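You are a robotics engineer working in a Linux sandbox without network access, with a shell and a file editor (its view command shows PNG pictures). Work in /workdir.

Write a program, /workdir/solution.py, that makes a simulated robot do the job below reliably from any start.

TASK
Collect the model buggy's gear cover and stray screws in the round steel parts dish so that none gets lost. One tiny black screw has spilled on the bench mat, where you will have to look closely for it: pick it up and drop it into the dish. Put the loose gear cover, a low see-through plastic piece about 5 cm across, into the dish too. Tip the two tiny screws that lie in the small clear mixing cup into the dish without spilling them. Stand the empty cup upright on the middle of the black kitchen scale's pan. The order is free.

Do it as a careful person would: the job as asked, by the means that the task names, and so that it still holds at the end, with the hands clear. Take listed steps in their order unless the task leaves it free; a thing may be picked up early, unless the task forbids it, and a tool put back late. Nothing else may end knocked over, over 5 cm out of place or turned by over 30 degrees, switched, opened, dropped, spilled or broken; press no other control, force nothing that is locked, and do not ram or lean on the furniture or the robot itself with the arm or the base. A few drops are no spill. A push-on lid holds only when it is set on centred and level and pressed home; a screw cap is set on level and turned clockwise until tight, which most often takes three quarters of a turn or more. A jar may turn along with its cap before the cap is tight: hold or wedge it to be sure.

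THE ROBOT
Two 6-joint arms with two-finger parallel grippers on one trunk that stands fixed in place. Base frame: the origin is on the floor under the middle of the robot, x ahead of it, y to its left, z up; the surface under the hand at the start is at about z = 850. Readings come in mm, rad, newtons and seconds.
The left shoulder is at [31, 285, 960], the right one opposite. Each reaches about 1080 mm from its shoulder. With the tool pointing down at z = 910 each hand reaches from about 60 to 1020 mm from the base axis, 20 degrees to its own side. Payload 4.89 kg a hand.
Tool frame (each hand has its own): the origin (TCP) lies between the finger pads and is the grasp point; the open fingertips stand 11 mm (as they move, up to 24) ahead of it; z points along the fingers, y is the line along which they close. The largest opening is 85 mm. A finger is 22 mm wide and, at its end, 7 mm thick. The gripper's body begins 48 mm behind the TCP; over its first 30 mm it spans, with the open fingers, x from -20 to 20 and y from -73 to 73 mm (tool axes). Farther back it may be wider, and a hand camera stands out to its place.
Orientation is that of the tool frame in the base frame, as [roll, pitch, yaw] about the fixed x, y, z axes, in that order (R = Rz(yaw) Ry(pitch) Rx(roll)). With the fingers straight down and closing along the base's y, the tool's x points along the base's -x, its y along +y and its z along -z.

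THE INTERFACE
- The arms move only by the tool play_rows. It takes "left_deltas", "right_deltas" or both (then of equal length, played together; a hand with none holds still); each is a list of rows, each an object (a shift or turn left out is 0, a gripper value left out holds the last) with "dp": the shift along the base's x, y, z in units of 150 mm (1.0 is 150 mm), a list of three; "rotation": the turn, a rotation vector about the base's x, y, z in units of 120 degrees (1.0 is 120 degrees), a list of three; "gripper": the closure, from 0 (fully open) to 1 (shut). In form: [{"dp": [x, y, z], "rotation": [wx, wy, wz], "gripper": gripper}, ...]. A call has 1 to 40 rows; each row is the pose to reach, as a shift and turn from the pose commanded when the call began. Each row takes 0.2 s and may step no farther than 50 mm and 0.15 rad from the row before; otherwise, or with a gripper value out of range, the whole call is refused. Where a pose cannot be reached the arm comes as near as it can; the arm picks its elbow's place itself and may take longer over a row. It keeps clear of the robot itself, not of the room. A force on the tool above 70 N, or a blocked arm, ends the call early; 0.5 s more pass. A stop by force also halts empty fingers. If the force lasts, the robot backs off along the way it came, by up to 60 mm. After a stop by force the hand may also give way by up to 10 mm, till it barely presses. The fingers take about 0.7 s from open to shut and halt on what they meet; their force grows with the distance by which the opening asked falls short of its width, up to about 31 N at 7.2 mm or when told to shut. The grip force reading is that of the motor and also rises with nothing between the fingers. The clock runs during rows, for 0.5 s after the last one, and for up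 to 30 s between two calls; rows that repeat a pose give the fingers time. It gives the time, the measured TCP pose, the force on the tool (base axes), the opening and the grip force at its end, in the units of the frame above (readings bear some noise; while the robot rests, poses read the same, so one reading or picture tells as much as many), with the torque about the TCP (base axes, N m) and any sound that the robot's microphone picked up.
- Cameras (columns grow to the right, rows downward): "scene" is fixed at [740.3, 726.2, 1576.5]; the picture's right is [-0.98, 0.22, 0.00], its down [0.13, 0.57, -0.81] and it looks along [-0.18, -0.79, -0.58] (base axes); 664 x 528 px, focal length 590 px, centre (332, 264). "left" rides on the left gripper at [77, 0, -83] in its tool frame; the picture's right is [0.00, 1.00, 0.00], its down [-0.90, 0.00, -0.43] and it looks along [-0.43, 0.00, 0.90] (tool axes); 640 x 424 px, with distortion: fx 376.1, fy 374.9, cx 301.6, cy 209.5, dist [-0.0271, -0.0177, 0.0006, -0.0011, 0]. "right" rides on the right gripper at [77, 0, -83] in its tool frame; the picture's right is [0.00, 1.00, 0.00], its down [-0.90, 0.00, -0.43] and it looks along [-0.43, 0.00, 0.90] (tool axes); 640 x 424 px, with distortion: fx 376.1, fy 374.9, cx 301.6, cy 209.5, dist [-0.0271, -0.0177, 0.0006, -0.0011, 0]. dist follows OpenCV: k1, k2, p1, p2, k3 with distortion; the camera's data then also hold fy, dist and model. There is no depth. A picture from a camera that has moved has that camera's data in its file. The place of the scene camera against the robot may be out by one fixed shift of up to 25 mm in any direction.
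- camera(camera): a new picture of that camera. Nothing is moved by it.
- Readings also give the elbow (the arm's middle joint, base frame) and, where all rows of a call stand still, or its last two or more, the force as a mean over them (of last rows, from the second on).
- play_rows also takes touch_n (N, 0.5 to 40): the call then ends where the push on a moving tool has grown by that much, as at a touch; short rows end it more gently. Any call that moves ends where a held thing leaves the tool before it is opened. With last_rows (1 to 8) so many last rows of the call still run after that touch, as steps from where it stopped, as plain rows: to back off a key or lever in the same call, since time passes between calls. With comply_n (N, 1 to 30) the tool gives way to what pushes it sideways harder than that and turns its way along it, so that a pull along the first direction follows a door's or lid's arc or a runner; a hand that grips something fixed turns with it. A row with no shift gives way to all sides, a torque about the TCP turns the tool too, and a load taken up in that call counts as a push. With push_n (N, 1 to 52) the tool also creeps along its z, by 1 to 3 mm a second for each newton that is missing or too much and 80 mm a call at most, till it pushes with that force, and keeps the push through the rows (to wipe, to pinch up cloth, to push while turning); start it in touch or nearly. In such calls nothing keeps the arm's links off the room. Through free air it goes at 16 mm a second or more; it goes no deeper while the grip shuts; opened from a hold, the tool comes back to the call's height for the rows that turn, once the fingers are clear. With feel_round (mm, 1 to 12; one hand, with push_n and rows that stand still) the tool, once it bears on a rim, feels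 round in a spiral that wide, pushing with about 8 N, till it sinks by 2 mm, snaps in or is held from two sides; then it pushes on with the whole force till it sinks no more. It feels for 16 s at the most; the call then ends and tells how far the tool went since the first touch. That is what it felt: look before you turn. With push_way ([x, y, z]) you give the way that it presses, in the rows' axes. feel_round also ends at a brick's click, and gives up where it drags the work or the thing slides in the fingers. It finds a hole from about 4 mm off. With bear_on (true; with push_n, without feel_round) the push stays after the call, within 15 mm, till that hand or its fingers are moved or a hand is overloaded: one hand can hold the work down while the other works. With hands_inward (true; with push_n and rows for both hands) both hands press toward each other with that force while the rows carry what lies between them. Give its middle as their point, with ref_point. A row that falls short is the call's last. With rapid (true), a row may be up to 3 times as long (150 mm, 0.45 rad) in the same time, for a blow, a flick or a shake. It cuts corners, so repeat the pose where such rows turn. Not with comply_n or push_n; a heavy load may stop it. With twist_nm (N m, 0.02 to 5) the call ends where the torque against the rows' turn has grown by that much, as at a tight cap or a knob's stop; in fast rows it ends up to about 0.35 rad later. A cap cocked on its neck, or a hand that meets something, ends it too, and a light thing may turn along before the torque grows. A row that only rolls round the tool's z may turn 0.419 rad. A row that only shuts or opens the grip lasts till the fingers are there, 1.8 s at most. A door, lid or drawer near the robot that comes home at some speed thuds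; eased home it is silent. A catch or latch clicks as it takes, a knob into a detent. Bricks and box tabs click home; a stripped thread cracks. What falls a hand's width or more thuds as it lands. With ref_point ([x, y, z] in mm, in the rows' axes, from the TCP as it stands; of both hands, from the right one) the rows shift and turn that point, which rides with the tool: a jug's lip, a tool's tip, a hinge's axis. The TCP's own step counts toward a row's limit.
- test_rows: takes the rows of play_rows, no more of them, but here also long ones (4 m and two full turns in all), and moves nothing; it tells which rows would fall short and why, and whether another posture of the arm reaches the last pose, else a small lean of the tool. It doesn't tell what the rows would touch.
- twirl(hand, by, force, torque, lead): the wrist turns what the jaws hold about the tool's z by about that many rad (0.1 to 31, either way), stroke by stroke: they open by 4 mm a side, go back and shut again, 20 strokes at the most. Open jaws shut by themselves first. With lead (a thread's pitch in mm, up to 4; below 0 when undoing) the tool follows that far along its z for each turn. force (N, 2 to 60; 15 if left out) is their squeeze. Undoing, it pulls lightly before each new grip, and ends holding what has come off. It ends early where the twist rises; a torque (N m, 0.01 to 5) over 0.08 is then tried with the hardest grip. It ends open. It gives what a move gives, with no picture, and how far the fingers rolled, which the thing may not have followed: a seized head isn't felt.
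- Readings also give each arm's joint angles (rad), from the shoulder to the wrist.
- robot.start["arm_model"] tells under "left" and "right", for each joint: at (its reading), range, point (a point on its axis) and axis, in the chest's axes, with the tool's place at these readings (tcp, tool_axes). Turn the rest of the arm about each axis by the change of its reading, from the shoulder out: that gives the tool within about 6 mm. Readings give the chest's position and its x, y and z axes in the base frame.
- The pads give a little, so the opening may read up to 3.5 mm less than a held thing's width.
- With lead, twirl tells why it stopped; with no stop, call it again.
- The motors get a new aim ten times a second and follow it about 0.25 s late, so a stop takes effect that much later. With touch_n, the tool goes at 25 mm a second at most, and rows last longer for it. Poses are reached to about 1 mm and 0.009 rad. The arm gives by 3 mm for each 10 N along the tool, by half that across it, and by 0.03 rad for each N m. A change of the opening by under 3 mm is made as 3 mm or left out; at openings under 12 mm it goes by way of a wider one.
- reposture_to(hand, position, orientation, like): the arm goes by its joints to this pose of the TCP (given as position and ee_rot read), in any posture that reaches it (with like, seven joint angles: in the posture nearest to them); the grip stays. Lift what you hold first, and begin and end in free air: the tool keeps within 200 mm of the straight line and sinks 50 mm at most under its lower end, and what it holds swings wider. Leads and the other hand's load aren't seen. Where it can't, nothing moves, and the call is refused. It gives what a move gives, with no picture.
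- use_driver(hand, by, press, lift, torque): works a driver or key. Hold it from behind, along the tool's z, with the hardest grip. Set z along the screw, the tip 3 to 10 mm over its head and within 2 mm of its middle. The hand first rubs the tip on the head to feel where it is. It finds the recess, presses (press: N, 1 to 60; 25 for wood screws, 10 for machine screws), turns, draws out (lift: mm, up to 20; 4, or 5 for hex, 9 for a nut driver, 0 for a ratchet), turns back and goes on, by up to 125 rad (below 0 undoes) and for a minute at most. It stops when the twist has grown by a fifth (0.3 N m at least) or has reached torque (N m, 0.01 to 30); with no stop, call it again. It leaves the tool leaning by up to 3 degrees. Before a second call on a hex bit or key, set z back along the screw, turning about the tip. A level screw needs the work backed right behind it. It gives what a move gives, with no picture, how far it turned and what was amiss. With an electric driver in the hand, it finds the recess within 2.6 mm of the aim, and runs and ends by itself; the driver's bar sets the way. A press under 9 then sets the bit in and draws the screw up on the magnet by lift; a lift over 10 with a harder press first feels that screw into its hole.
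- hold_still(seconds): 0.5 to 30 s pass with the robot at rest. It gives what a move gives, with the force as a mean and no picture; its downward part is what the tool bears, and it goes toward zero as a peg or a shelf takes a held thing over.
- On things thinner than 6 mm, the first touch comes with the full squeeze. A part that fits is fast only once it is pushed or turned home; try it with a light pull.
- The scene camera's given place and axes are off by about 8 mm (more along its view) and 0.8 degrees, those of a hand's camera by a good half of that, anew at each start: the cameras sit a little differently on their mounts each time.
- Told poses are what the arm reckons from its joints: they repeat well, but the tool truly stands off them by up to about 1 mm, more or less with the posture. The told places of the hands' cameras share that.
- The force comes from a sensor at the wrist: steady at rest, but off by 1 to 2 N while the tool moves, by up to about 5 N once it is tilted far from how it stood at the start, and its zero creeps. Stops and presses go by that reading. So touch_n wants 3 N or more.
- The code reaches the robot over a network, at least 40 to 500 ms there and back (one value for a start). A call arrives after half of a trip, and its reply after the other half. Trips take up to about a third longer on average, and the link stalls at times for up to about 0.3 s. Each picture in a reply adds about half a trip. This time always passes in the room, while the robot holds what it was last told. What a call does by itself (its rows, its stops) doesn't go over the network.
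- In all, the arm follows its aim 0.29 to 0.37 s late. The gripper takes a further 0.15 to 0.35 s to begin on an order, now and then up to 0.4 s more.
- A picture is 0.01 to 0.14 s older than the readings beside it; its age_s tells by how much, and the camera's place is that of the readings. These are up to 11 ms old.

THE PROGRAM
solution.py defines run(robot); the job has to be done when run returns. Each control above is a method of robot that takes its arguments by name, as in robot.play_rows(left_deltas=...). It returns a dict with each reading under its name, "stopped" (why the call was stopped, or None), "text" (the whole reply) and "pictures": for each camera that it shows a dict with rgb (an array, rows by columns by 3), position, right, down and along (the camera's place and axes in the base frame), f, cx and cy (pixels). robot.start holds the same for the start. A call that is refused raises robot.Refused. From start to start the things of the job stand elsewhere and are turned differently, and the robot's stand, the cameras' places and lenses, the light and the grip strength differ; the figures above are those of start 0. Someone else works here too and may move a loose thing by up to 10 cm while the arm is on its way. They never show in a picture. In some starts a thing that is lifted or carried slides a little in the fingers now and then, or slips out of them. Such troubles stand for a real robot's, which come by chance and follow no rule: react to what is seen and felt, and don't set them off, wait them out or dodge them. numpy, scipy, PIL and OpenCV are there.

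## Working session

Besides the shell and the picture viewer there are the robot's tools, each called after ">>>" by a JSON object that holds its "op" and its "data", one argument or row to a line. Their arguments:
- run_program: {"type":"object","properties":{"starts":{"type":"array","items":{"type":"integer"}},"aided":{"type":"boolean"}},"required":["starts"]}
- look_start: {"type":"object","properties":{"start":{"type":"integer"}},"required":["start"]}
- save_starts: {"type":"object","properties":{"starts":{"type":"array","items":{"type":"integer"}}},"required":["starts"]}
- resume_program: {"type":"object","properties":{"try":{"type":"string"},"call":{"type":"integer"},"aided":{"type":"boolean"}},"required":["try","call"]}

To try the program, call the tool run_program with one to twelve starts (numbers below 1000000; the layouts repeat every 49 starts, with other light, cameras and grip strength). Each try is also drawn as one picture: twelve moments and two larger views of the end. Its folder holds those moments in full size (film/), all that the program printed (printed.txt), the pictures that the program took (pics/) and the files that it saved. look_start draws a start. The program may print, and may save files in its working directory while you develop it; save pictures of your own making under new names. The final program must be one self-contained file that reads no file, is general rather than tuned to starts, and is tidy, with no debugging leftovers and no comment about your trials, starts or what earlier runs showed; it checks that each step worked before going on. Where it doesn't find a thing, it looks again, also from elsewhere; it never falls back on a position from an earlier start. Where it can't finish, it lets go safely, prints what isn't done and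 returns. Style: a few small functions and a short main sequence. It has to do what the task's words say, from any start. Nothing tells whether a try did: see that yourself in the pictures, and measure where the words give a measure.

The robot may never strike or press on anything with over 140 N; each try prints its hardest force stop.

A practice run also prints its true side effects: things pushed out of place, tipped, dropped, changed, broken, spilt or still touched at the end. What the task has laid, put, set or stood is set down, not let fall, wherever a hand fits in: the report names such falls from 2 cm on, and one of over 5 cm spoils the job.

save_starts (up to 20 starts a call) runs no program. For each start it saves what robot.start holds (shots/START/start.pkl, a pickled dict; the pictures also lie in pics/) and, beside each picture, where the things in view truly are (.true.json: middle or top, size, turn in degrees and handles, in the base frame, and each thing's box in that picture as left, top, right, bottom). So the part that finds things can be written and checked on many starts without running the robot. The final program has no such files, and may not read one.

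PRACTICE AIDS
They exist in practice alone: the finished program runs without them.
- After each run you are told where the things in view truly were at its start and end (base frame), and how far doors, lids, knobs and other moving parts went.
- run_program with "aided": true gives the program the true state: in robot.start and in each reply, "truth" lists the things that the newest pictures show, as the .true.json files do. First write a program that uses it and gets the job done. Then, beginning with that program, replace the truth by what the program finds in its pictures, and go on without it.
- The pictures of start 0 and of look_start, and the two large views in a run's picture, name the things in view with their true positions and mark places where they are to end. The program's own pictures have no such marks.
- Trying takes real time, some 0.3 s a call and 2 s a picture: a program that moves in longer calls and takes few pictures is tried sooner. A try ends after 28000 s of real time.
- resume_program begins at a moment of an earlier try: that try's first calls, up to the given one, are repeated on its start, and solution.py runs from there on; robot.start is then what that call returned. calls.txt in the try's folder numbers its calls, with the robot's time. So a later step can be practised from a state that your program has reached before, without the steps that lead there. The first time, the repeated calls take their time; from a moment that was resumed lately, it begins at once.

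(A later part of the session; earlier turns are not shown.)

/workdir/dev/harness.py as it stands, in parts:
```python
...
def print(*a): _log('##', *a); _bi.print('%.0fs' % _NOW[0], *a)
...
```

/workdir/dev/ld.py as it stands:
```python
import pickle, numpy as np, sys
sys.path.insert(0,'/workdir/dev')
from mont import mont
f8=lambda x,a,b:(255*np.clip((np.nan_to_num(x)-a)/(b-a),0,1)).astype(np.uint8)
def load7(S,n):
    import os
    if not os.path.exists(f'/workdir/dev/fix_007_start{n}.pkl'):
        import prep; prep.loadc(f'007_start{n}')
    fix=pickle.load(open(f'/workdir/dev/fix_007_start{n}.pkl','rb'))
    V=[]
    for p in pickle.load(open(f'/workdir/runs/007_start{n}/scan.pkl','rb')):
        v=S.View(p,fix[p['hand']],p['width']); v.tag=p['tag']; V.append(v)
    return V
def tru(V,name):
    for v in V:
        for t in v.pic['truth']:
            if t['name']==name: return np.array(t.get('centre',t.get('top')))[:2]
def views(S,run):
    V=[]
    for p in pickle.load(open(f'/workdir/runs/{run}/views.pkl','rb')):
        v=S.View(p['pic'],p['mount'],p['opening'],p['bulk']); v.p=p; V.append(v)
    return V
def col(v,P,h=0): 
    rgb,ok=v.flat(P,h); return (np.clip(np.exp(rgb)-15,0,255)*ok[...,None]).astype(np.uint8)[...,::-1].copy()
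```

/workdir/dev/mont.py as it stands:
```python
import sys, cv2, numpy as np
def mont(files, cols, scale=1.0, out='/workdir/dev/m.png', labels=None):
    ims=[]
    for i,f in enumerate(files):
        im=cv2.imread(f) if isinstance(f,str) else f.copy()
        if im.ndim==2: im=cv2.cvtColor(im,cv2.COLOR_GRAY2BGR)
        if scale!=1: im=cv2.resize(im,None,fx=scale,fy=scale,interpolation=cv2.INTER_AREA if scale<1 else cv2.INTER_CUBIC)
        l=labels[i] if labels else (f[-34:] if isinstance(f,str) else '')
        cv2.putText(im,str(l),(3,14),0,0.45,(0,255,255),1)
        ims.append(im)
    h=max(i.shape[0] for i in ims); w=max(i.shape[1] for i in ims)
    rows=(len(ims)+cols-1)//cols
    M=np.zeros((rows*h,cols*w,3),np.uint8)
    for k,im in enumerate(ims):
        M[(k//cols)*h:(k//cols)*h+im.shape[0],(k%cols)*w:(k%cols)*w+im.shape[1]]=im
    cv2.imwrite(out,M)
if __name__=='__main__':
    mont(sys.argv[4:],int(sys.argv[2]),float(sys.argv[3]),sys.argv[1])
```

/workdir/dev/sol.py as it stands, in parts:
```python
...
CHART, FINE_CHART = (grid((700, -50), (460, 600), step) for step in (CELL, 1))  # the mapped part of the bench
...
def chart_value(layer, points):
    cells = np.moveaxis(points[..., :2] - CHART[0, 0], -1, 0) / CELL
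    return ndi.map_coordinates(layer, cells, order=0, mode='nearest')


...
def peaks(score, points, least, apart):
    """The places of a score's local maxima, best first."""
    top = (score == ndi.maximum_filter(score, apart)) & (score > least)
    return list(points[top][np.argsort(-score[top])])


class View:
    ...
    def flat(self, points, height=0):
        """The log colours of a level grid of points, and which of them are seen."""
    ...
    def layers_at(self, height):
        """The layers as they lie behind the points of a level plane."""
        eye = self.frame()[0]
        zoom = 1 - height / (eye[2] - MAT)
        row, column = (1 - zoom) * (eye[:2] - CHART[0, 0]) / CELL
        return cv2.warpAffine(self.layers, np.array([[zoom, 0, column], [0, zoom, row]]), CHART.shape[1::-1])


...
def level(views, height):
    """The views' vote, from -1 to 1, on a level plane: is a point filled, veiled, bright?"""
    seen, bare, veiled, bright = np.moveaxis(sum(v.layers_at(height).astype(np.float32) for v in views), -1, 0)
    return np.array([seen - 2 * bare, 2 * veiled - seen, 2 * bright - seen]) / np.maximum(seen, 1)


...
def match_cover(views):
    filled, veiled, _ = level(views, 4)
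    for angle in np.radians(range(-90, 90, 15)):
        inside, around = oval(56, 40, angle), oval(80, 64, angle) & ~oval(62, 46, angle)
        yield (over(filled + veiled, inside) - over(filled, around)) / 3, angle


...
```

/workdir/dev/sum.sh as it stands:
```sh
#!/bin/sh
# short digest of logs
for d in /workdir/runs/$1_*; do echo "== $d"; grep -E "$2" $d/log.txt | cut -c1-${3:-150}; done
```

>>> {"op": "run_program", "data": {
  "starts": [62,109,113,117,100,101,106,115],
  "aided": true
}}

```text
start 62: the program ran to its end; ended at 373 s after 155 calls; force stops 0; side effects: none; picture: runs/024_start62/film.png
truly, at the start (base frame, mm): steel parts dish middle [528.0, -293.0, 871.0], turned 107.0 degrees; clear gear cover middle [693.0, -1.0, 858.0], turned -6.0 degrees; mixing cup middle [515.0, -153.0, 878.0], turned 171.0 degrees; kitchen scale pan top [558.0, 140.0, 868.0], turned -90.0 degrees; kitchen scale tare button middle [454.0, 85.0, 869.0], slid to -0.0 (shut 0.0, open 2.0); kitchen scale middle [540.0, 140.0, 859.0], turned -90.0 degrees
truly, at the end (base frame, mm): steel parts dish middle [528.0, -293.0, 871.0], turned 107.0 degrees; clear gear cover middle [529.0, -281.0, 873.0], turned -50.0 degrees; mixing cup middle [558.0, 141.0, 896.0], turned -91.0 degrees; kitchen scale pan top [558.0, 140.0, 868.0], turned -90.0 degrees
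truly, parts that move: kitchen scale tare button slides from 0 (shut) to 2 (open) mm: -0 at the start, -0 to -0 on the way, -0 at the end; servo tester switch slides from 0 (shut) to 8 (open) mm: 0 at the start, 0 to 0 on the way, 0 at the end; servo tester knob turns from -70 (shut) to 70 (open) degrees: -0 at the start, -0 to -0 on the way, -0 at the end; steering knuckle turns from -25 (shut) to 25 (open) degrees: -0 at the start, -0 to -0 on the way, -0 at the end; front suspension arm turns from -2 (shut) to 11 (open) degrees: -0.1 at the start, -0.1 to -0.1 on the way, -0.1 at the end; steering bellcrank turns from -25 (shut) to 25 (open) degrees: -0 at the start, -0 to -0 on the way, -0 at the end; pit stand turntable turns from 0 (shut) to 360 (open) degrees: 30 at the start, 30 to 30 on the way, 30 at the end; tie rod slides from -7 (shut) to 7 (open) mm: -0 at the start, -0 to -0 on the way, -0 at the end
end 372s 44 pics

start 109: the program ran to its end; ended at 343 s after 159 calls; force stops 0; side effects: none; picture: runs/024_start109/film.png
truly, at the start (base frame, mm): steel parts dish middle [497.0, -229.0, 871.0], turned -41.0 degrees; clear gear cover middle [816.0, 110.0, 858.0], turned 180.0 degrees; mixing cup middle [534.0, -47.0, 878.0], turned 12.0 degrees; kitchen scale pan top [558.0, 240.0, 868.0], turned -90.0 degrees; kitchen scale tare button middle [454.0, 185.0, 869.0], slid to -0.0 (shut 0.0, open 2.0); kitchen scale middle [540.0, 240.0, 859.0], turned -90.0 degrees
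truly, at the end (base frame, mm): motor screw middle [521.0, -253.0, 866.0], turned 43.0 degrees; steel parts dish middle [497.0, -229.0, 871.0], turned -41.0 degrees; clear gear cover middle [477.0, -226.0, 873.0], turned 105.0 degrees; mixing cup middle [559.0, 237.0, 896.0], turned 37.0 degrees; cover screw middle [502.0, -230.0, 865.0], turned -70.0 degrees; cover screw middle [501.0, -240.0, 865.0], turned -64.0 degrees; kitchen scale pan top [558.0, 240.0, 868.0], turned -90.0 degrees
truly, parts that move: kitchen scale tare button slides from 0 (shut) to 2 (open) mm: -0 at the start, -0 to -0 on the way, -0 at the end; steering knuckle turns from -25 (shut) to 25 (open) degrees: -0 at the start, -0 to -0 on the way, -0 at the end; front suspension arm turns from -2 (shut) to 11 (open) degrees: -0.1 at the start, -0.1 to -0.1 on the way, -0.1 at the end; front suspension arm turns from -2 (shut) to 11 (open) degrees: -0.1 at the start, -0.1 to -0.1 on the way, -0.1 at the end; tie rod slides from -7 (shut) to 7 (open) mm: -0 at the start, -0 to -0 on the way, -0 at the end; servo tester switch slides from 0 (shut) to 8 (open) mm: 0 at the start, 0 to 0 on the way, 0 at the end; servo tester knob turns from -70 (shut) to 70 (open) degrees: -0 at the start, -0 to -0 on the way, -0 at the end; steering rack slides from -7 (shut) to 7 (open) mm: -0 at the start, -0 to -0 on the way, -0 at the end
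end 343s 44 pics

start 113: the program ran to its end; ended at 355 s after 174 calls; force stops 0; side effects: none; picture: runs/024_start113/film.png
truly, at the start (base frame, mm): steel parts dish middle [427.0, -169.0, 871.0], turned 75.0 degrees; clear gear cover middle [951.0, -61.0, 858.0], turned -110.0 degrees; mixing cup middle [468.0, 145.0, 878.0], turned 38.0 degrees; kitchen scale pan top [458.0, 290.0, 868.0], turned -90.0 degrees; kitchen scale middle [440.0, 290.0, 859.0], turned -90.0 degrees; front suspension arm middle [638.0, 237.0, 875.0], turned to -0.1 degrees (shut -2.0, open 11.0); steering knuckle middle [640.0, 210.0, 877.0], turned to -0.0 degrees (shut -25.0, open 25.0); ribbed front wheel middle [640.0, 200.0, 877.0], turned 0.0 degrees; tie rod middle [655.0, 232.0, 877.0], slid to -0.0 (shut -7.0, open 7.0); front suspension arm middle [636.0, 314.0, 875.0], turned to -0.1 degrees (shut -2.0, open 11.0); tie rod middle [652.0, 319.0, 877.0], slid to -0.0 (shut -7.0, open 7.0); drag link middle [678.0, 258.0, 879.0], slid to -0.0 (shut -6.0, open 6.0); kitchen scale tare button middle [354.0, 235.0, 869.0], slid to -0.0 (shut 0.0, open 2.0); ribbed front wheel middle [638.0, 348.0, 877.0], turned -3.0 degrees; steering bellcrank middle [665.0, 266.0, 872.0], turned to -0.0 degrees (shut -25.0, open 25.0); steering bellcrank middle [664.0, 286.0, 872.0], turned to -0.0 degrees (shut -25.0, open 25.0)
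truly, at the end (base frame, mm): motor screw middle [439.0, -193.0, 867.0], turned 113.0 degrees; steel parts dish middle [427.0, -169.0, 871.0], turned 75.0 degrees; clear gear cover middle [420.0, -160.0, 873.0], turned -8.0 degrees; mixing cup middle [461.0, 293.0, 896.0], turned 37.0 degrees; kitchen scale pan top [458.0, 290.0, 868.0], turned -90.0 degrees
truly, parts that move: front suspension arm turns from -2 (shut) to 11 (open) degrees: -0.1 at the start, -0.1 to -0.1 on the way, -0.1 at the end; steering knuckle turns from -25 (shut) to 25 (open) degrees: -0 at the start, -0 to -0 on the way, -0 at the end; tie rod slides from -7 (shut) to 7 (open) mm: -0 at the start, -0 to -0 on the way, -0 at the end; front suspension arm turns from -2 (shut) to 11 (open) degrees: -0.1 at the start, -0.1 to -0.1 on the way, -0.1 at the end; drag link slides from -6 (shut) to 6 (open) mm: -0 at the start, -0 to -0 on the way, -0 at the end; kitchen scale tare button slides from 0 (shut) to 2 (open) mm: -0 at the start, -0 to -0 on the way, -0 at the end; steering bellcrank turns from -25 (shut) to 25 (open) degrees: -0 at the start, -0 to -0 on the way, -0 at the end; steering bellcrank turns from -25 (shut) to 25 (open) degrees: -0 at the start, -0 to -0 on the way, -0 at the end
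274s collect_cover: the cover slipped out of the fingers
end 355s 46 pics

start 117: the program ran to its end; ended at 420 s after 162 calls; force stops 0; side effects: none; picture: runs/024_start117/film.png
truly, at the start (base frame, mm): steel parts dish middle [454.0, -168.0, 871.0], turned 12.0 degrees; clear gear cover middle [699.0, 64.0, 858.0], turned -71.0 degrees; mixing cup middle [460.0, 86.0, 878.0], turned -61.0 degrees; kitchen scale pan top [508.0, 240.0, 868.0], turned -90.0 degrees; kitchen scale middle [490.0, 240.0, 859.0], turned -90.0 degrees; front suspension arm middle [686.0, 264.0, 875.0], turned to -0.1 degrees (shut -2.0, open 11.0); front suspension arm middle [688.0, 187.0, 875.0], turned to -0.1 degrees (shut -2.0, open 11.0); steering knuckle middle [688.0, 292.0, 877.0], turned to -0.0 degrees (shut -25.0, open 25.0); ribbed front wheel middle [688.0, 298.0, 877.0], turned -3.0 degrees; steering knuckle middle [690.0, 160.0, 877.0], turned to -0.0 degrees (shut -25.0, open 25.0); tie rod middle [702.0, 269.0, 877.0], slid to -0.0 (shut -7.0, open 7.0); ribbed front wheel middle [690.0, 150.0, 877.0], turned 0.0 degrees; tie rod middle [705.0, 182.0, 877.0], slid to -0.0 (shut -7.0, open 7.0); steering rack middle [702.0, 226.0, 870.0], slid to -0.0 (shut -7.0, open 7.0); kitchen scale tare button middle [404.0, 185.0, 869.0], slid to -0.0 (shut 0.0, open 2.0); steering bellcrank middle [714.0, 236.0, 872.0], turned to -0.0 degrees (shut -25.0, open 25.0)
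truly, at the end (base frame, mm): motor screw middle [466.0, -186.0, 866.0], turned -59.0 degrees; steel parts dish middle [454.0, -168.0, 871.0], turned 12.0 degrees; clear gear cover middle [448.0, -157.0, 872.0], turned -88.0 degrees; mixing cup middle [508.0, 243.0, 896.0], turned -49.0 degrees; cover screw middle [491.0, -198.0, 865.0], turned -88.0 degrees; cover screw middle [450.0, -192.0, 865.0], turned -37.0 degrees; kitchen scale pan top [508.0, 240.0, 868.0], turned -90.0 degrees
truly, parts that move: front suspension arm turns from -2 (shut) to 11 (open) degrees: -0.1 at the start, -0.1 to -0.1 on the way, -0.1 at the end; front suspension arm turns from -2 (shut) to 11 (open) degrees: -0.1 at the start, -0.1 to -0.1 on the way, -0.1 at the end; steering knuckle turns from -25 (shut) to 25 (open) degrees: -0 at the start, -0 to -0 on the way, -0 at the end; steering knuckle turns from -25 (shut) to 25 (open) degrees: -0 at the start, -0 to -0 on the way, -0 at the end; tie rod slides from -7 (shut) to 7 (open) mm: -0 at the start, -0 to -0 on the way, -0 at the end; steering rack slides from -7 (shut) to 7 (open) mm: -0 at the start, -0 to -0 on the way, -0 at the end; kitchen scale tare button slides from 0 (shut) to 2 (open) mm: -0 at the start, -0 to -0 on the way, -0 at the end; steering bellcrank turns from -25 (shut) to 25 (open) degrees: -0 at the start, -0 to -0 on the way, -0 at the end
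end 420s 45 pics

start 100: the program ran to its end; ended at 323 s after 137 calls; force stops 0; side effects: none; picture: runs/024_start100/film.png
truly, at the start (base frame, mm): steel parts dish middle [461.0, -41.0, 871.0], turned 178.0 degrees; clear gear cover middle [984.0, 34.0, 858.0], turned 101.0 degrees; mixing cup middle [555.0, 84.0, 878.0], turned 45.0 degrees; kitchen scale pan top [508.0, 240.0, 868.0], turned -90.0 degrees; battery pack middle [660.0, -260.0, 858.0], turned -102.0 degrees; battery pack middle [665.0, -330.0, 858.0], turned -10.0 degrees; kitchen scale middle [490.0, 240.0, 859.0], turned -90.0 degrees; brushed motor middle [740.0, -170.0, 866.0], turned -90.0 degrees; kitchen scale tare button middle [404.0, 185.0, 869.0], slid to -0.0 (shut 0.0, open 2.0); brushed motor middle [755.0, -225.0, 866.0], turned -90.0 degrees; battery pack middle [730.0, -300.0, 858.0], turned -82.0 degrees; ribbed front wheel middle [688.0, 298.0, 877.0], turned -3.0 degrees; front suspension arm middle [686.0, 264.0, 875.0], turned to -0.1 degrees (shut -2.0, open 11.0); tie rod middle [702.0, 268.0, 877.0], slid to -0.0 (shut -7.0, open 7.0); front suspension arm middle [688.0, 187.0, 875.0], turned to -0.1 degrees (shut -2.0, open 11.0); steering knuckle middle [690.0, 159.0, 877.0], turned to -0.0 degrees (shut -25.0, open 25.0)
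truly, at the end (base frame, mm): motor screw middle [483.0, -64.0, 866.0], turned -29.0 degrees; steel parts dish middle [461.0, -41.0, 871.0], turned 178.0 degrees; clear gear cover middle [984.0, 34.0, 858.0], turned 101.0 degrees; mixing cup middle [509.0, 238.0, 896.0], turned -34.0 degrees; cover screw middle [467.0, -58.0, 865.0], turned 173.0 degrees; cover screw middle [487.0, -48.0, 866.0], turned 132.0 degrees; kitchen scale pan top [508.0, 240.0, 868.0], turned -90.0 degrees
truly, parts that move: kitchen scale tare button slides from 0 (shut) to 2 (open) mm: -0 at the start, -0 to -0 on the way, -0 at the end; front suspension arm turns from -2 (shut) to 11 (open) degrees: -0.1 at the start, -0.1 to -0.1 on the way, -0.1 at the end; tie rod slides from -7 (shut) to 7 (open) mm: -0 at the start, -0 to -0 on the way, -0 at the end; front suspension arm turns from -2 (shut) to 11 (open) degrees: -0.1 at the start, -0.1 to -0.1 on the way, -0.1 at the end; steering knuckle turns from -25 (shut) to 25 (open) degrees: -0 at the start, -0 to -0 on the way, -0 at the end; run-in stand switch slides from 0 (shut) to 8 (open) mm: 0 at the start, 0 to 0 on the way, 0 at the end; servo tester switch slides from 0 (shut) to 8 (open) mm: 0 at the start, 0 to 0 on the way, 0 at the end; steering rack slides from -7 (shut) to 7 (open) mm: -0 at the start, -0 to -0 on the way, -0 at the end
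278s collect_cover: there is no room to look from
278s collect_cover: there is no room to look from
278s collect_cover: there is no room to look from
278s collect_cover: there is no room to look from
278s collect_cover: there is no room to look from
278s collect_cover: there is no room to look from
278s collect_cover: there is no room to look from
278s collect_cover: there is no room to look from
278s collect_cover: there is no room to look from
278s collect_cover: there is no room to look from
278s collect_cover: there is no room to look from
278s collect_cover: there is no room to look from
278s collect_cover: there is no room to look from
278s collect_cover: there is no room to look from
278s Not done: collect_cover.
end 323s 41 pics

start 101: the program ran to its end; ended at 428 s after 177 calls; force stops 0; side effects: none; picture: runs/024_start101/film.png
truly, at the start (base frame, mm): steel parts dish middle [570.0, -195.0, 871.0], turned -74.0 degrees; clear gear cover middle [785.0, 60.0, 858.0], turned -132.0 degrees; mixing cup middle [692.0, 32.0, 878.0], turned 54.0 degrees; kitchen scale pan top [608.0, 240.0, 868.0], turned -90.0 degrees; kitchen scale tare button middle [504.0, 185.0, 869.0], slid to -0.0 (shut 0.0, open 2.0); kitchen scale middle [590.0, 240.0, 859.0], turned -90.0 degrees; front suspension arm middle [786.0, 264.0, 875.0], turned to -0.1 degrees (shut -2.0, open 11.0); front suspension arm middle [788.0, 187.0, 875.0], turned to -0.1 degrees (shut -2.0, open 11.0); steering knuckle middle [790.0, 159.0, 877.0], turned to -0.0 degrees (shut -25.0, open 25.0); ribbed front wheel middle [788.0, 298.0, 877.0], turned -3.0 degrees; ribbed front wheel middle [790.0, 150.0, 877.0], turned 0.0 degrees; tie rod middle [802.0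, 268.0, 877.0], slid to -0.0 (shut -7.0, open 7.0); tie rod middle [805.0, 182.0, 877.0], slid to -0.0 (shut -7.0, open 7.0); steering rack middle [803.0, 226.0, 870.0], slid to -0.0 (shut -7.0, open 7.0); steering bellcrank middle [814.0, 236.0, 872.0], turned to -0.0 degrees (shut -25.0, open 25.0); steering bellcrank middle [815.0, 216.0, 872.0], turned to -0.0 degrees (shut -25.0, open 25.0)
truly, at the end (base frame, mm): motor screw middle [588.0, -215.0, 866.0], turned -54.0 degrees; steel parts dish middle [570.0, -195.0, 871.0], turned -74.0 degrees; clear gear cover middle [569.0, -184.0, 872.0], turned -103.0 degrees; mixing cup middle [607.0, 240.0, 896.0], turned 69.0 degrees; cover screw middle [550.0, -212.0, 866.0], turned 158.0 degrees; cover screw middle [598.0, -218.0, 865.0], turned 77.0 degrees; kitchen scale pan top [608.0, 240.0, 868.0], turned -90.0 degrees
truly, parts that move: kitchen scale tare button slides from 0 (shut) to 2 (open) mm: -0 at the start, -0 to -0 on the way, -0 at the end; front suspension arm turns from -2 (shut) to 11 (open) degrees: -0.1 at the start, -0.1 to -0.1 on the way, -0.1 at the end; front suspension arm turns from -2 (shut) to 11 (open) degrees: -0.1 at the start, -0.1 to -0.1 on the way, -0.1 at the end; steering knuckle turns from -25 (shut) to 25 (open) degrees: -0 at the start, -0 to -0 on the way, -0 at the end; tie rod slides from -7 (shut) to 7 (open) mm: -0 at the start, -0 to -0 on the way, -0 at the end; steering rack slides from -7 (shut) to 7 (open) mm: -0 at the start, -0 to -0 on the way, -0 at the end; steering bellcrank turns from -25 (shut) to 25 (open) degrees: -0 at the start, -0 to -0 on the way, -0 at the end; steering bellcrank turns from -25 (shut) to 25 (open) degrees: -0 at the start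, -0 to -0 on the way, -0 at the end
150s collect_screw: the screw slipped out of the fingers
end 428s 46 pics

start 106: the program ran to its end; ended at 347 s after 155 calls; force stops 0; side effects: none; picture: runs/024_start106/film.png
truly, at the start (base frame, mm): steel parts dish middle [646.0, -195.0, 871.0], turned -172.0 degrees; clear gear cover middle [1002.0, 22.0, 858.0], turned 53.0 degrees; mixing cup middle [691.0, 35.0, 878.0], turned -95.0 degrees; kitchen scale pan top [608.0, 190.0, 868.0], turned -90.0 degrees; kitchen scale tare button middle [504.0, 135.0, 869.0], slid to -0.0 (shut 0.0, open 2.0)
truly, at the end (base frame, mm): steel parts dish middle [646.0, -195.0, 871.0], turned -172.0 degrees; clear gear cover middle [639.0, -185.0, 873.0], turned -3.0 degrees; mixing cup middle [609.0, 191.0, 896.0], turned -84.0 degrees; kitchen scale pan top [608.0, 190.0, 868.0], turned -90.0 degrees
truly, parts that move: kitchen scale tare button slides from 0 (shut) to 2 (open) mm: -0 at the start, -0 to -0 on the way, -0 at the end; servo tester switch slides from 0 (shut) to 8 (open) mm: 0 at the start, 0 to 0 on the way, 0 at the end; servo tester knob turns from -70 (shut) to 70 (open) degrees: -0 at the start, -0 to -0 on the way, -0 at the end; front suspension arm turns from -2 (shut) to 11 (open) degrees: -0.1 at the start, -0.1 to -0.1 on the way, -0.1 at the end; tie rod slides from -7 (shut) to 7 (open) mm: -0 at the start, -0 to -0 on the way, -0 at the end; steering rack slides from -7 (shut) to 7 (open) mm: -0 at the start, -0 to -0 on the way, -0 at the end; steering bellcrank turns from -25 (shut) to 25 (open) degrees: -0 at the start, -0 to -0 on the way, -0 at the end; front suspension arm turns from -2 (shut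) to 11 (open) degrees: -0.1 at the start, -0.1 to -0.1 on the way, -0.1 at the end
end 347s 44 pics

start 115: the program ran to its end; ended at 380 s after 190 calls; force stops 0; side effects: none; picture: runs/024_start115/film.png
truly, at the start (base frame, mm): steel parts dish middle [565.0, -93.0, 871.0], turned -90.0 degrees; clear gear cover middle [980.0, 49.0, 858.0], turned 104.0 degrees; mixing cup middle [555.0, 74.0, 878.0], turned 151.0 degrees; kitchen scale pan top [558.0, 240.0, 868.0], turned -90.0 degrees; kitchen scale tare button middle [454.0, 185.0, 869.0], slid to -0.0 (shut 0.0, open 2.0); kitchen scale middle [540.0, 240.0, 859.0], turned -90.0 degrees
truly, at the end (base frame, mm): motor screw middle [588.0, -115.0, 866.0], turned -17.0 degrees; steel parts dish middle [565.0, -93.0, 871.0], turned -90.0 degrees; clear gear cover middle [556.0, -90.0, 872.0], turned 80.0 degrees; mixing cup middle [558.0, 239.0, 896.0], turned 159.0 degrees; cover screw middle [610.0, -92.0, 865.0], turned 125.0 degrees; cover screw middle [583.0, -129.0, 865.0], turned 8.0 degrees; kitchen scale pan top [558.0, 240.0, 868.0], turned -90.0 degrees
truly, parts that move: kitchen scale tare button slides from 0 (shut) to 2 (open) mm: -0 at the start, -0 to -0 on the way, -0 at the end; steering knuckle turns from -25 (shut) to 25 (open) degrees: -0 at the start, -0 to -0 on the way, -0 at the end; front suspension arm turns from -2 (shut) to 11 (open) degrees: -0.1 at the start, -0.1 to -0.1 on the way, -0.1 at the end; front suspension arm turns from -2 (shut) to 11 (open) degrees: -0.1 at the start, -0.1 to -0.1 on the way, -0.1 at the end; tie rod slides from -7 (shut) to 7 (open) mm: -0 at the start, -0 to -0 on the way, -0 at the end;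 servo tester switch slides from 0 (shut) to 8 (open) mm: 0 at the start, 0 to 0 on the way, 0 at the end; servo tester knob turns from -70 (shut) to 70 (open) degrees: -0 at the start, -0 to -0 on the way, -0 at the end; steering rack slides from -7 (shut) to 7 (open) mm: -0 at the start, -0 to -0 on the way, -0 at the end
118s collect_screw: the screw slipped out of the fingers
145s collect_screw: stopped in row 2 (left hand): the held thing left the tool; the commanded pose is now the measured one
end 380s 48 pics
```

```bash
cd /workdir; grep -v "no room" runs/024_start100/log.txt | cut -c1-150; dev/sum.sh 024 "##|STOP|short|grip (0|25) |grip pose screw" 170 | grep -v "no room"; sed -n '/ 1[01][0-9]\.[0-9] /,/ 2[0-9][0-9]\./p' runs/024_start115/log.txt | cut -c1-170
```

```text
  35.3 p12 mount [ 4.7  6.  10.2 -0.4 -3.5 -1.5]
  71.8 p24 mount [ 1.7 -2.9 -0.7  1.9  1.7  4.5]
  71.8 p24 find dish 24 [460. -42.   0.] score 0.83 err [-1. -1.]
  71.8 p24 find scale 24 [488. 240.   0.] score 0.87 err [-2.  0.]
  71.8 p24 find cup 24 [554.  84.   0.] score 0.76 err [-1.  0.]
  71.8 p24 find cover 24 [1128.  -322.     0.3] score 0.58 err [ 144. -356.]
  71.8 p24 specks 24 0.7 [822.   5.] [ 674. -103.] [380. -91.] [2.3 2.2 1.7] err None
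 115.2 p25 specks 1 2.9 [823.    5.5] [3.8 1.3 1.3] err [0.  0.5]
 119.7 p26 specks 1 2.9 [823.   5.] [4.1 1.3 1.3] err [0. 0.]
 119.7 p26 grip pose screw left [823.   5. 875.   1.   0.] turn 30 [1, 1, 1, -11]
 125.9 p26 grip 18 18.5
 129.8 p26 touch [823.   5. 869.   1.   0.] [823.   5. 874.   1.  -0.]
 133.1 p26 grip 0 4.8
 135.0 p26 detour [823.1   5.2] [698.5  23.5] [474.  -58.1]
 142.1 p27 find dish 1 [462. -42.   0.] score 0.59 err [ 1. -1.]
 150.4 p27 grip 20.8 20.8
 167.5 p28 find dish 1 [460. -42.   0.] score 0.72 err [-1. -1.]
 167.5 p28 floor 64 [ 20.5 -20.5] ['0.18', '0.04', '0.03']
 176.5 p30 find scale 2 [490. 240.   0.] score 0.96 err [0. 0.]
 184.9 p31 find cup 1 [554.  86.   0.] score 0.90 err [-1.  2.]
 184.9 p31 grip pose cup right [556.  84. 889. 136.  50.] turn 90 [20, 20, 9, 9]
 198.5 p31 grip 37 44.8
 200.4 p31 detour [555.7  84.5] [532.9  46.2] [460. -42.]
 212.0 p32 find dish 1 [466. -44.   0.] score 0.39 err [ 5. -3.]
 227.9 p32 grip pose cup right [507. 238. 907.  56.  50.] turn 0 [17, 17, 17, 17]
 227.9 p32 detour [455.8 -32.1] [506.3 103. ] [506.7 238.1]
 237.9 p32 touch [507. 238. 891.  56.  50.] [507. 238. 907.  56.  50.]
 252.0 p34 find scale 2 [490. 240.   0.] score 0.95 err [0. 0.]
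 263.4 p36 cup lie floor 18 0.61 [507.7 239.    0. ] 0 err [-1.3  1. ] true {'tilt': 0, 'yaw': -34.0}
 263.4 p36 floor 16 ['0.00', '0.00', '0.00']
 271.1 p37 find dish 1 [460. -42.   0.] score 0.68 err [-1. -1.]
 271.1 p37 floor 64 [26.  -5.5] [ 20.5 -20.5] [  6.  -15.5] ['0.26', '0.24', '0.18']
 278.2 p37 ## Not done: collect_cover.
 301.8 p39 find scale 2 [490. 240.   0.] score 0.96 err [0. 0.]
 313.3 p41 cup lie floor 18 0.58 [507.7 239.    0. ] 0 err [-1.3  1. ] true {'tilt': 0, 'yaw': -34.0}
 313.3 p41 floor 16 ['0.00', '0.00', '0.00']
== /workdir/runs/024_start100
 119.7 p26 grip pose screw left [823.   5. 875.   1.   0.] turn 30 [1, 1, 1, -11]
 133.1 p26 grip 0 4.8
 278.2 p37 ## Not done: collect_cover.
== /workdir/runs/024_start101
 129.6 p26 grip pose screw left [924.   3. 877.  -6.  13.] turn 20 [1, 1, 1, -6]
 144.2 p26 grip 0 5.1
 149.6 p26 STOP stopped in row 4 (left hand): the held thing left the tool; the commanded pose is now the measured one [870.5, 17.7, 913.1] [260.9, -540.1, 1200.0]
 149.6 p26 ## collect_screw: the screw slipped out of the fingers
 165.4 p28 grip pose screw left [909. -23. 877.  -8.  13.] turn 20 [1, -5, -11, -17]
 179.6 p28 grip 0 5.1
 354.3 p40 grip 25 35.1
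== /workdir/runs/024_start106
 116.7 p26 grip pose screw right [925. -48. 876.   3.   9.] turn -20 [1, 1, 1, -8]
 131.9 p26 grip 0 4.8
 282.4 p38 grip 25 34.9
== /workdir/runs/024_start109
 110.9 p26 grip pose screw left [872.   5. 875.   3.   3.] turn 30 [1, 1, 1, -11]
 123.4 p26 grip 0 4.9
 275.5 p38 grip 25 36.8
== /workdir/runs/024_start113
 109.1 p26 grip pose screw left [772.  53. 875.   3.   0.] turn 30 [1, 1, 1, -11]
 121.9 p26 grip 0 4.3
 267.8 p38 grip 25 49.7
 274.0 p38 STOP stopped in row 12 (right hand): the held thing left the tool; the commanded pose is now the measured one [259.6, 539.9, 1199.8] [672.1, -74.8, 957.6]
 274.0 p38 ## collect_cover: the cover slipped out of the fingers
 299.1 p40 grip 25 35.3
== /workdir/runs/024_start115
 104.1 p26 grip pose screw left [872.   4. 875.   3.   3.] turn 30 [1, 1, 1, -5]
 116.0 p26 grip 0 4.4
 117.6 p26 STOP stopped in row 5 (left hand): the held thing left the tool; the commanded pose is now the measured one [872.1, 4.0, 879.6] [259.5, -539.7, 1199.8]
 117.6 p26 ## collect_screw: the screw slipped out of the fingers
 130.6 p28 grip pose screw left [873.   0. 876. -87.   5.] turn -60 [1, 1, 1, -10]
 145.4 p28 STOP stopped in row 2 (left hand): the held thing left the tool; the commanded pose is now the measured one [872.4, 0.7, 878.2] [259.5, -539.6, 1199.8]
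 145.4 p28 ## collect_screw: stopped in row 2 (left hand): the held thing left the tool; the commanded pose is now the measured one
 159.4 p30 grip pose screw left [874.   4. 875.  -7.   3.] turn 20 [1, 1, 1, -5]
 171.2 p30 grip 0 4.8
 315.2 p42 grip 25 34.0
== /workdir/runs/024_start117
 138.7 p26 grip pose screw left [822.   4. 875.   1.   0.] turn 30 [1, 1, 1, -11]
 154.3 p26 grip 0 4.8
 341.4 p39 grip 25 34.4
== /workdir/runs/024_start62
 127.1 p26 grip pose screw right [872. -96. 875.   2.   0.] turn -20 [1, 1, 1, -11]
 143.6 p26 grip 0 4.5
 306.4 p38 grip 25 34.9
 100.6 p25 specks 1 2.9 [872.    4.5] [3.5 1.4 1.4] err [-1.  -0.5]
 104.1 p26 specks 1 2.9 [872.    3.5] [4.3 1.4 1.3] err [-1.  -1.5]
 104.1 p26 grip pose screw left [872.   4. 875.   3.   3.] turn 30 [1, 1, 1, -5]
 109.5 p26 grip 18 17.8
 112.9 p26 touch [872.   4. 869.   3.   3.] [872.   4. 875.   3.   3.]
 116.0 p26 grip 0 4.4
 117.6 p26 STOP stopped in row 5 (left hand): the held thing left the tool; the commanded pose is now the measured one [872.1, 4.0, 879.6] [259.5, -539.7, 1199.8]
 117.6 p26 ## collect_screw: the screw slipped out of the fingers
 119.5 p26 grip 16.0 15.9
 127.1 p27 specks 1 1.25 [872.4   3.6] [3.8 1.4 1.3] err [-0.6 -1.4]
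 130.6 p28 specks 1 1.25 [872.9   3.1] [4.3 1.5 1.4] err [-0.1 -1.9]
 130.6 p28 grip pose screw left [873.   0. 876. -87.   5.] turn -60 [1, 1, 1, -10]
 137.9 p28 grip 18 17.8
 142.2 p28 touch [873.   0. 870. -87.   5.] [873.   1. 875. -87.   5.]
 145.4 p28 STOP stopped in row 2 (left hand): the held thing left the tool; the commanded pose is now the measured one [872.4, 0.7, 878.2] [259.5, -539.6, 1199.8]
 145.4 p28 ## collect_screw: stopped in row 2 (left hand): the held thing left the tool; the commanded pose is now the measured one
 147.3 p28 grip 16.0 15.9
 156.0 p29 specks 1 1.25 [873.9   3.1] [3.6 1.3 1.2] err [-0.1 -0.9]
 159.4 p30 specks 1 1.25 [873.4   3.6] [3.8 1.4 1.3] err [-0.6 -0.4]
 159.4 p30 grip pose screw left [874.   4. 875.  -7.   3.] turn 20 [1, 1, 1, -5]
 164.5 p30 grip 18 18.1
 167.9 p30 touch [874.   4. 869.  -7.   3.] [874.   4. 874.  -7.   3.]
 171.2 p30 grip 0 4.8
 172.9 p30 detour [874.    3.8] [800.5  23.3] [ 576.9 -107.2]
 179.1 p31 find dish 1 [566. -94.   0.] score 0.67 err [ 1. -1.]
 186.1 p31 grip 20.8 20.7
 202.7 p32 find dish 1 [564. -94.   0.] score 0.76 err [-1. -1.]
```

```bash
cd /workdir/dev; cat > t50.py <<'E'
import sys; sys.path.insert(0,'.')
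import sol as S, numpy as np, cv2
from ld import *
V=views(S,'024_start100')[:24]
sc=np.max([s for s,_ in S.match_cover(V)],0)
pk=S.peaks(sc,S.CHART,0.4,15)
for p in pk[:8]: print(p, S.chart_value(sc,p[None]))
L=S.level(V,4); seen=sum(v.layers_at(4)[...,0].astype(int) for v in V)
print('seen',[S.chart_value(seen,p[None]) for p in pk[:8]])
rgb=np.zeros(S.CHART.shape[:2]+(3,)); n=np.zeros(S.CHART.shape[:2])
for v in V:
    r,ok=v.flat(S.CHART); rgb+=np.exp(r)*ok[...,None]; n+=ok
im=np.clip(rgb/np.maximum(n,1)[...,None]-15,0,255).astype(np.uint8)[...,::-1].copy()
g=lambda x,a,b:cv2.cvtColor(f8(x,a,b),cv2.COLOR_GRAY2BGR)
mont([im,g(sc,0,0.8),g(L[1],-1,1),g(seen,0,12)],2,1.0)
E
python3 t50.py; grep -h "find cover 24" ../runs/0{15,17,23,24}*/log.txt | cut -c1-100
```

```text
[558.  86.] [0.63543403]
[1128. -322.] [0.5831163]
[1130. -356.] [0.5738934]
[982.  38.] [0.56726545]
[ 322. -630.] [0.5303927]
[ 966. -616.] [0.47370788]
[ 324. -574.] [0.4682285]
[ 324. -548.] [0.4648416]
seen [array([13]), array([3]), array([2]), array([8]), array([1]), array([1]), array([1]), array([1])]
  61.8 p24 find cover 24 [950. -34.   0.] score 0.73 err [-7.  1.]
 364.8 p73 find cover 24 [ 326. -626.    0.] score 0.57 err [-276. -534.]
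 451.0 p101 find cover 24 [ 326.  -622.    -0.8] score 0.56 err [-276. -530.]
 539.7 p129 find cover 24 [ 324. -626.    0.] score 0.57 err [-278. -534.]
 631.3 p157 find cover 24 [ 326. -626.    0.] score 0.57 err [-276. -534.]
 723.4 p185 find cover 24 [ 326. -626.    0.] score 0.56 err [-276. -534.]
 815.5 p213 find cover 24 [ 324. -626.    0.] score 0.57 err [-278. -534.]
 907.0 p241 find cover 24 [ 324. -626.    0.] score 0.57 err [-278. -534.]
 999.8 p269 find cover 24 [ 324. -626.    0.] score 0.57 err [-278. -534.]
  82.0 p24 find cover 24 [946.   -2.   -0.3] score 0.74 err [-3. -1.]
  58.5 p24 find cover 24 [ 892.  -146.    -0.3] score 0.75 err [ 0. -1.]
  62.2 p24 find cover 24 [1000.   22.   -1.] score 0.69 err [-2.  0.]
  65.4 p24 find cover 24 [982.   36.   -0.3] score 0.64 err [-2.  2.]
 301.5 p60 find cover 24 [982.   36.   -0.3] score 0.64 err [-2.  2.]
 399.4 p90 find cover 24 [982.   36.   -0.3] score 0.64 err [-2.  2.]
 500.1 p120 find cover 24 [982.   36.   -0.3] score 0.64 err [-2.  2.]
 598.9 p150 find cover 24 [982.   36.   -0.3] score 0.65 err [-2.  2.]
 698.6 p180 find cover 24 [982.   36.   -0.3] score 0.64 err [-2.  2.]
 803.6 p210 find cover 24 [982.   36.   -0.3] score 0.65 err [-2.  2.]
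 908.9 p240 find cover 24 [982.   36.   -0.3] score 0.64 err [-2.  2.]
1008.0 p270 find cover 24 [982.   36.   -0.3] score 0.64 err [-2.  2.]
1110.7 p300 find cover 24 [982.   36.   -0.3] score 0.64 err [-2.  2.]
  64.0 p24 find cover 24 [786.   60.   -1.3] score 0.74 err [1. 0.]
  63.1 p24 find cover 24 [1002.   22.   -1.] score 0.68 err [0. 0.]
  61.0 p24 find cover 24 [980.   48.   -0.5] score 0.67 err [ 0. -1.]
 185.3 p51 find cover 24 [980.   48.   -0.5] score 0.66 err [ 0. -1.]
  63.1 p24 find cover 24 [994. -96.   0.] score 0.74 err [5. 0.]
  64.3 p24 find cover 24 [982.   36.   -0.3] score 0.65 err [-2.  2.]
  63.1 p24 find cover 24 [1002.   22.   -1.] score 0.70 err [0. 0.]
  62.5 p24 find cover 24 [984.  202.   -0.8] score 0.68 err [2. 2.]
  61.5 p24 find cover 24 [ 946.  -160.     0.3] score 0.85 err [1. 1.]
  79.9 p24 find cover 24 [814.  114.    0.8] score 0.76 err [-2.  4.]
  83.8 p24 find cover 24 [690.   -2.    0.3] score 0.83 err [-3. -1.]
  60.6 p24 find cover 24 [952.  -60.   -1.3] score 0.73 err [1. 1.]
  73.5 p24 find cover 24 [698.   66.   -0.5] score 0.73 err [-1.  2.]
  71.8 p24 find cover 24 [1128.  -322.     0.3] score 0.58 err [ 144. -356.]
  80.9 p24 find cover 24 [784.   60.   -1.3] score 0.81 err [-1.  0.]
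  75.1 p24 find cover 24 [1002.   24.   -1.] score 0.72 err [0. 2.]
  64.5 p24 find cover 24 [816.  114.    0.8] score 0.76 err [0. 4.]
  62.7 p24 find cover 24 [952. -62.  -1.] score 0.80 err [ 1. -1.]
  58.5 p24 find cover 24 [980.   48.   -0.5] score 0.61 err [ 0. -1.]
  89.0 p24 find cover 24 [698.   64.   -0.5] score 0.71 err [-1.  0.]
  84.8 p24 find cover 24 [690.   -2.    0.3] score 0.83 err [-3. -1.]
```

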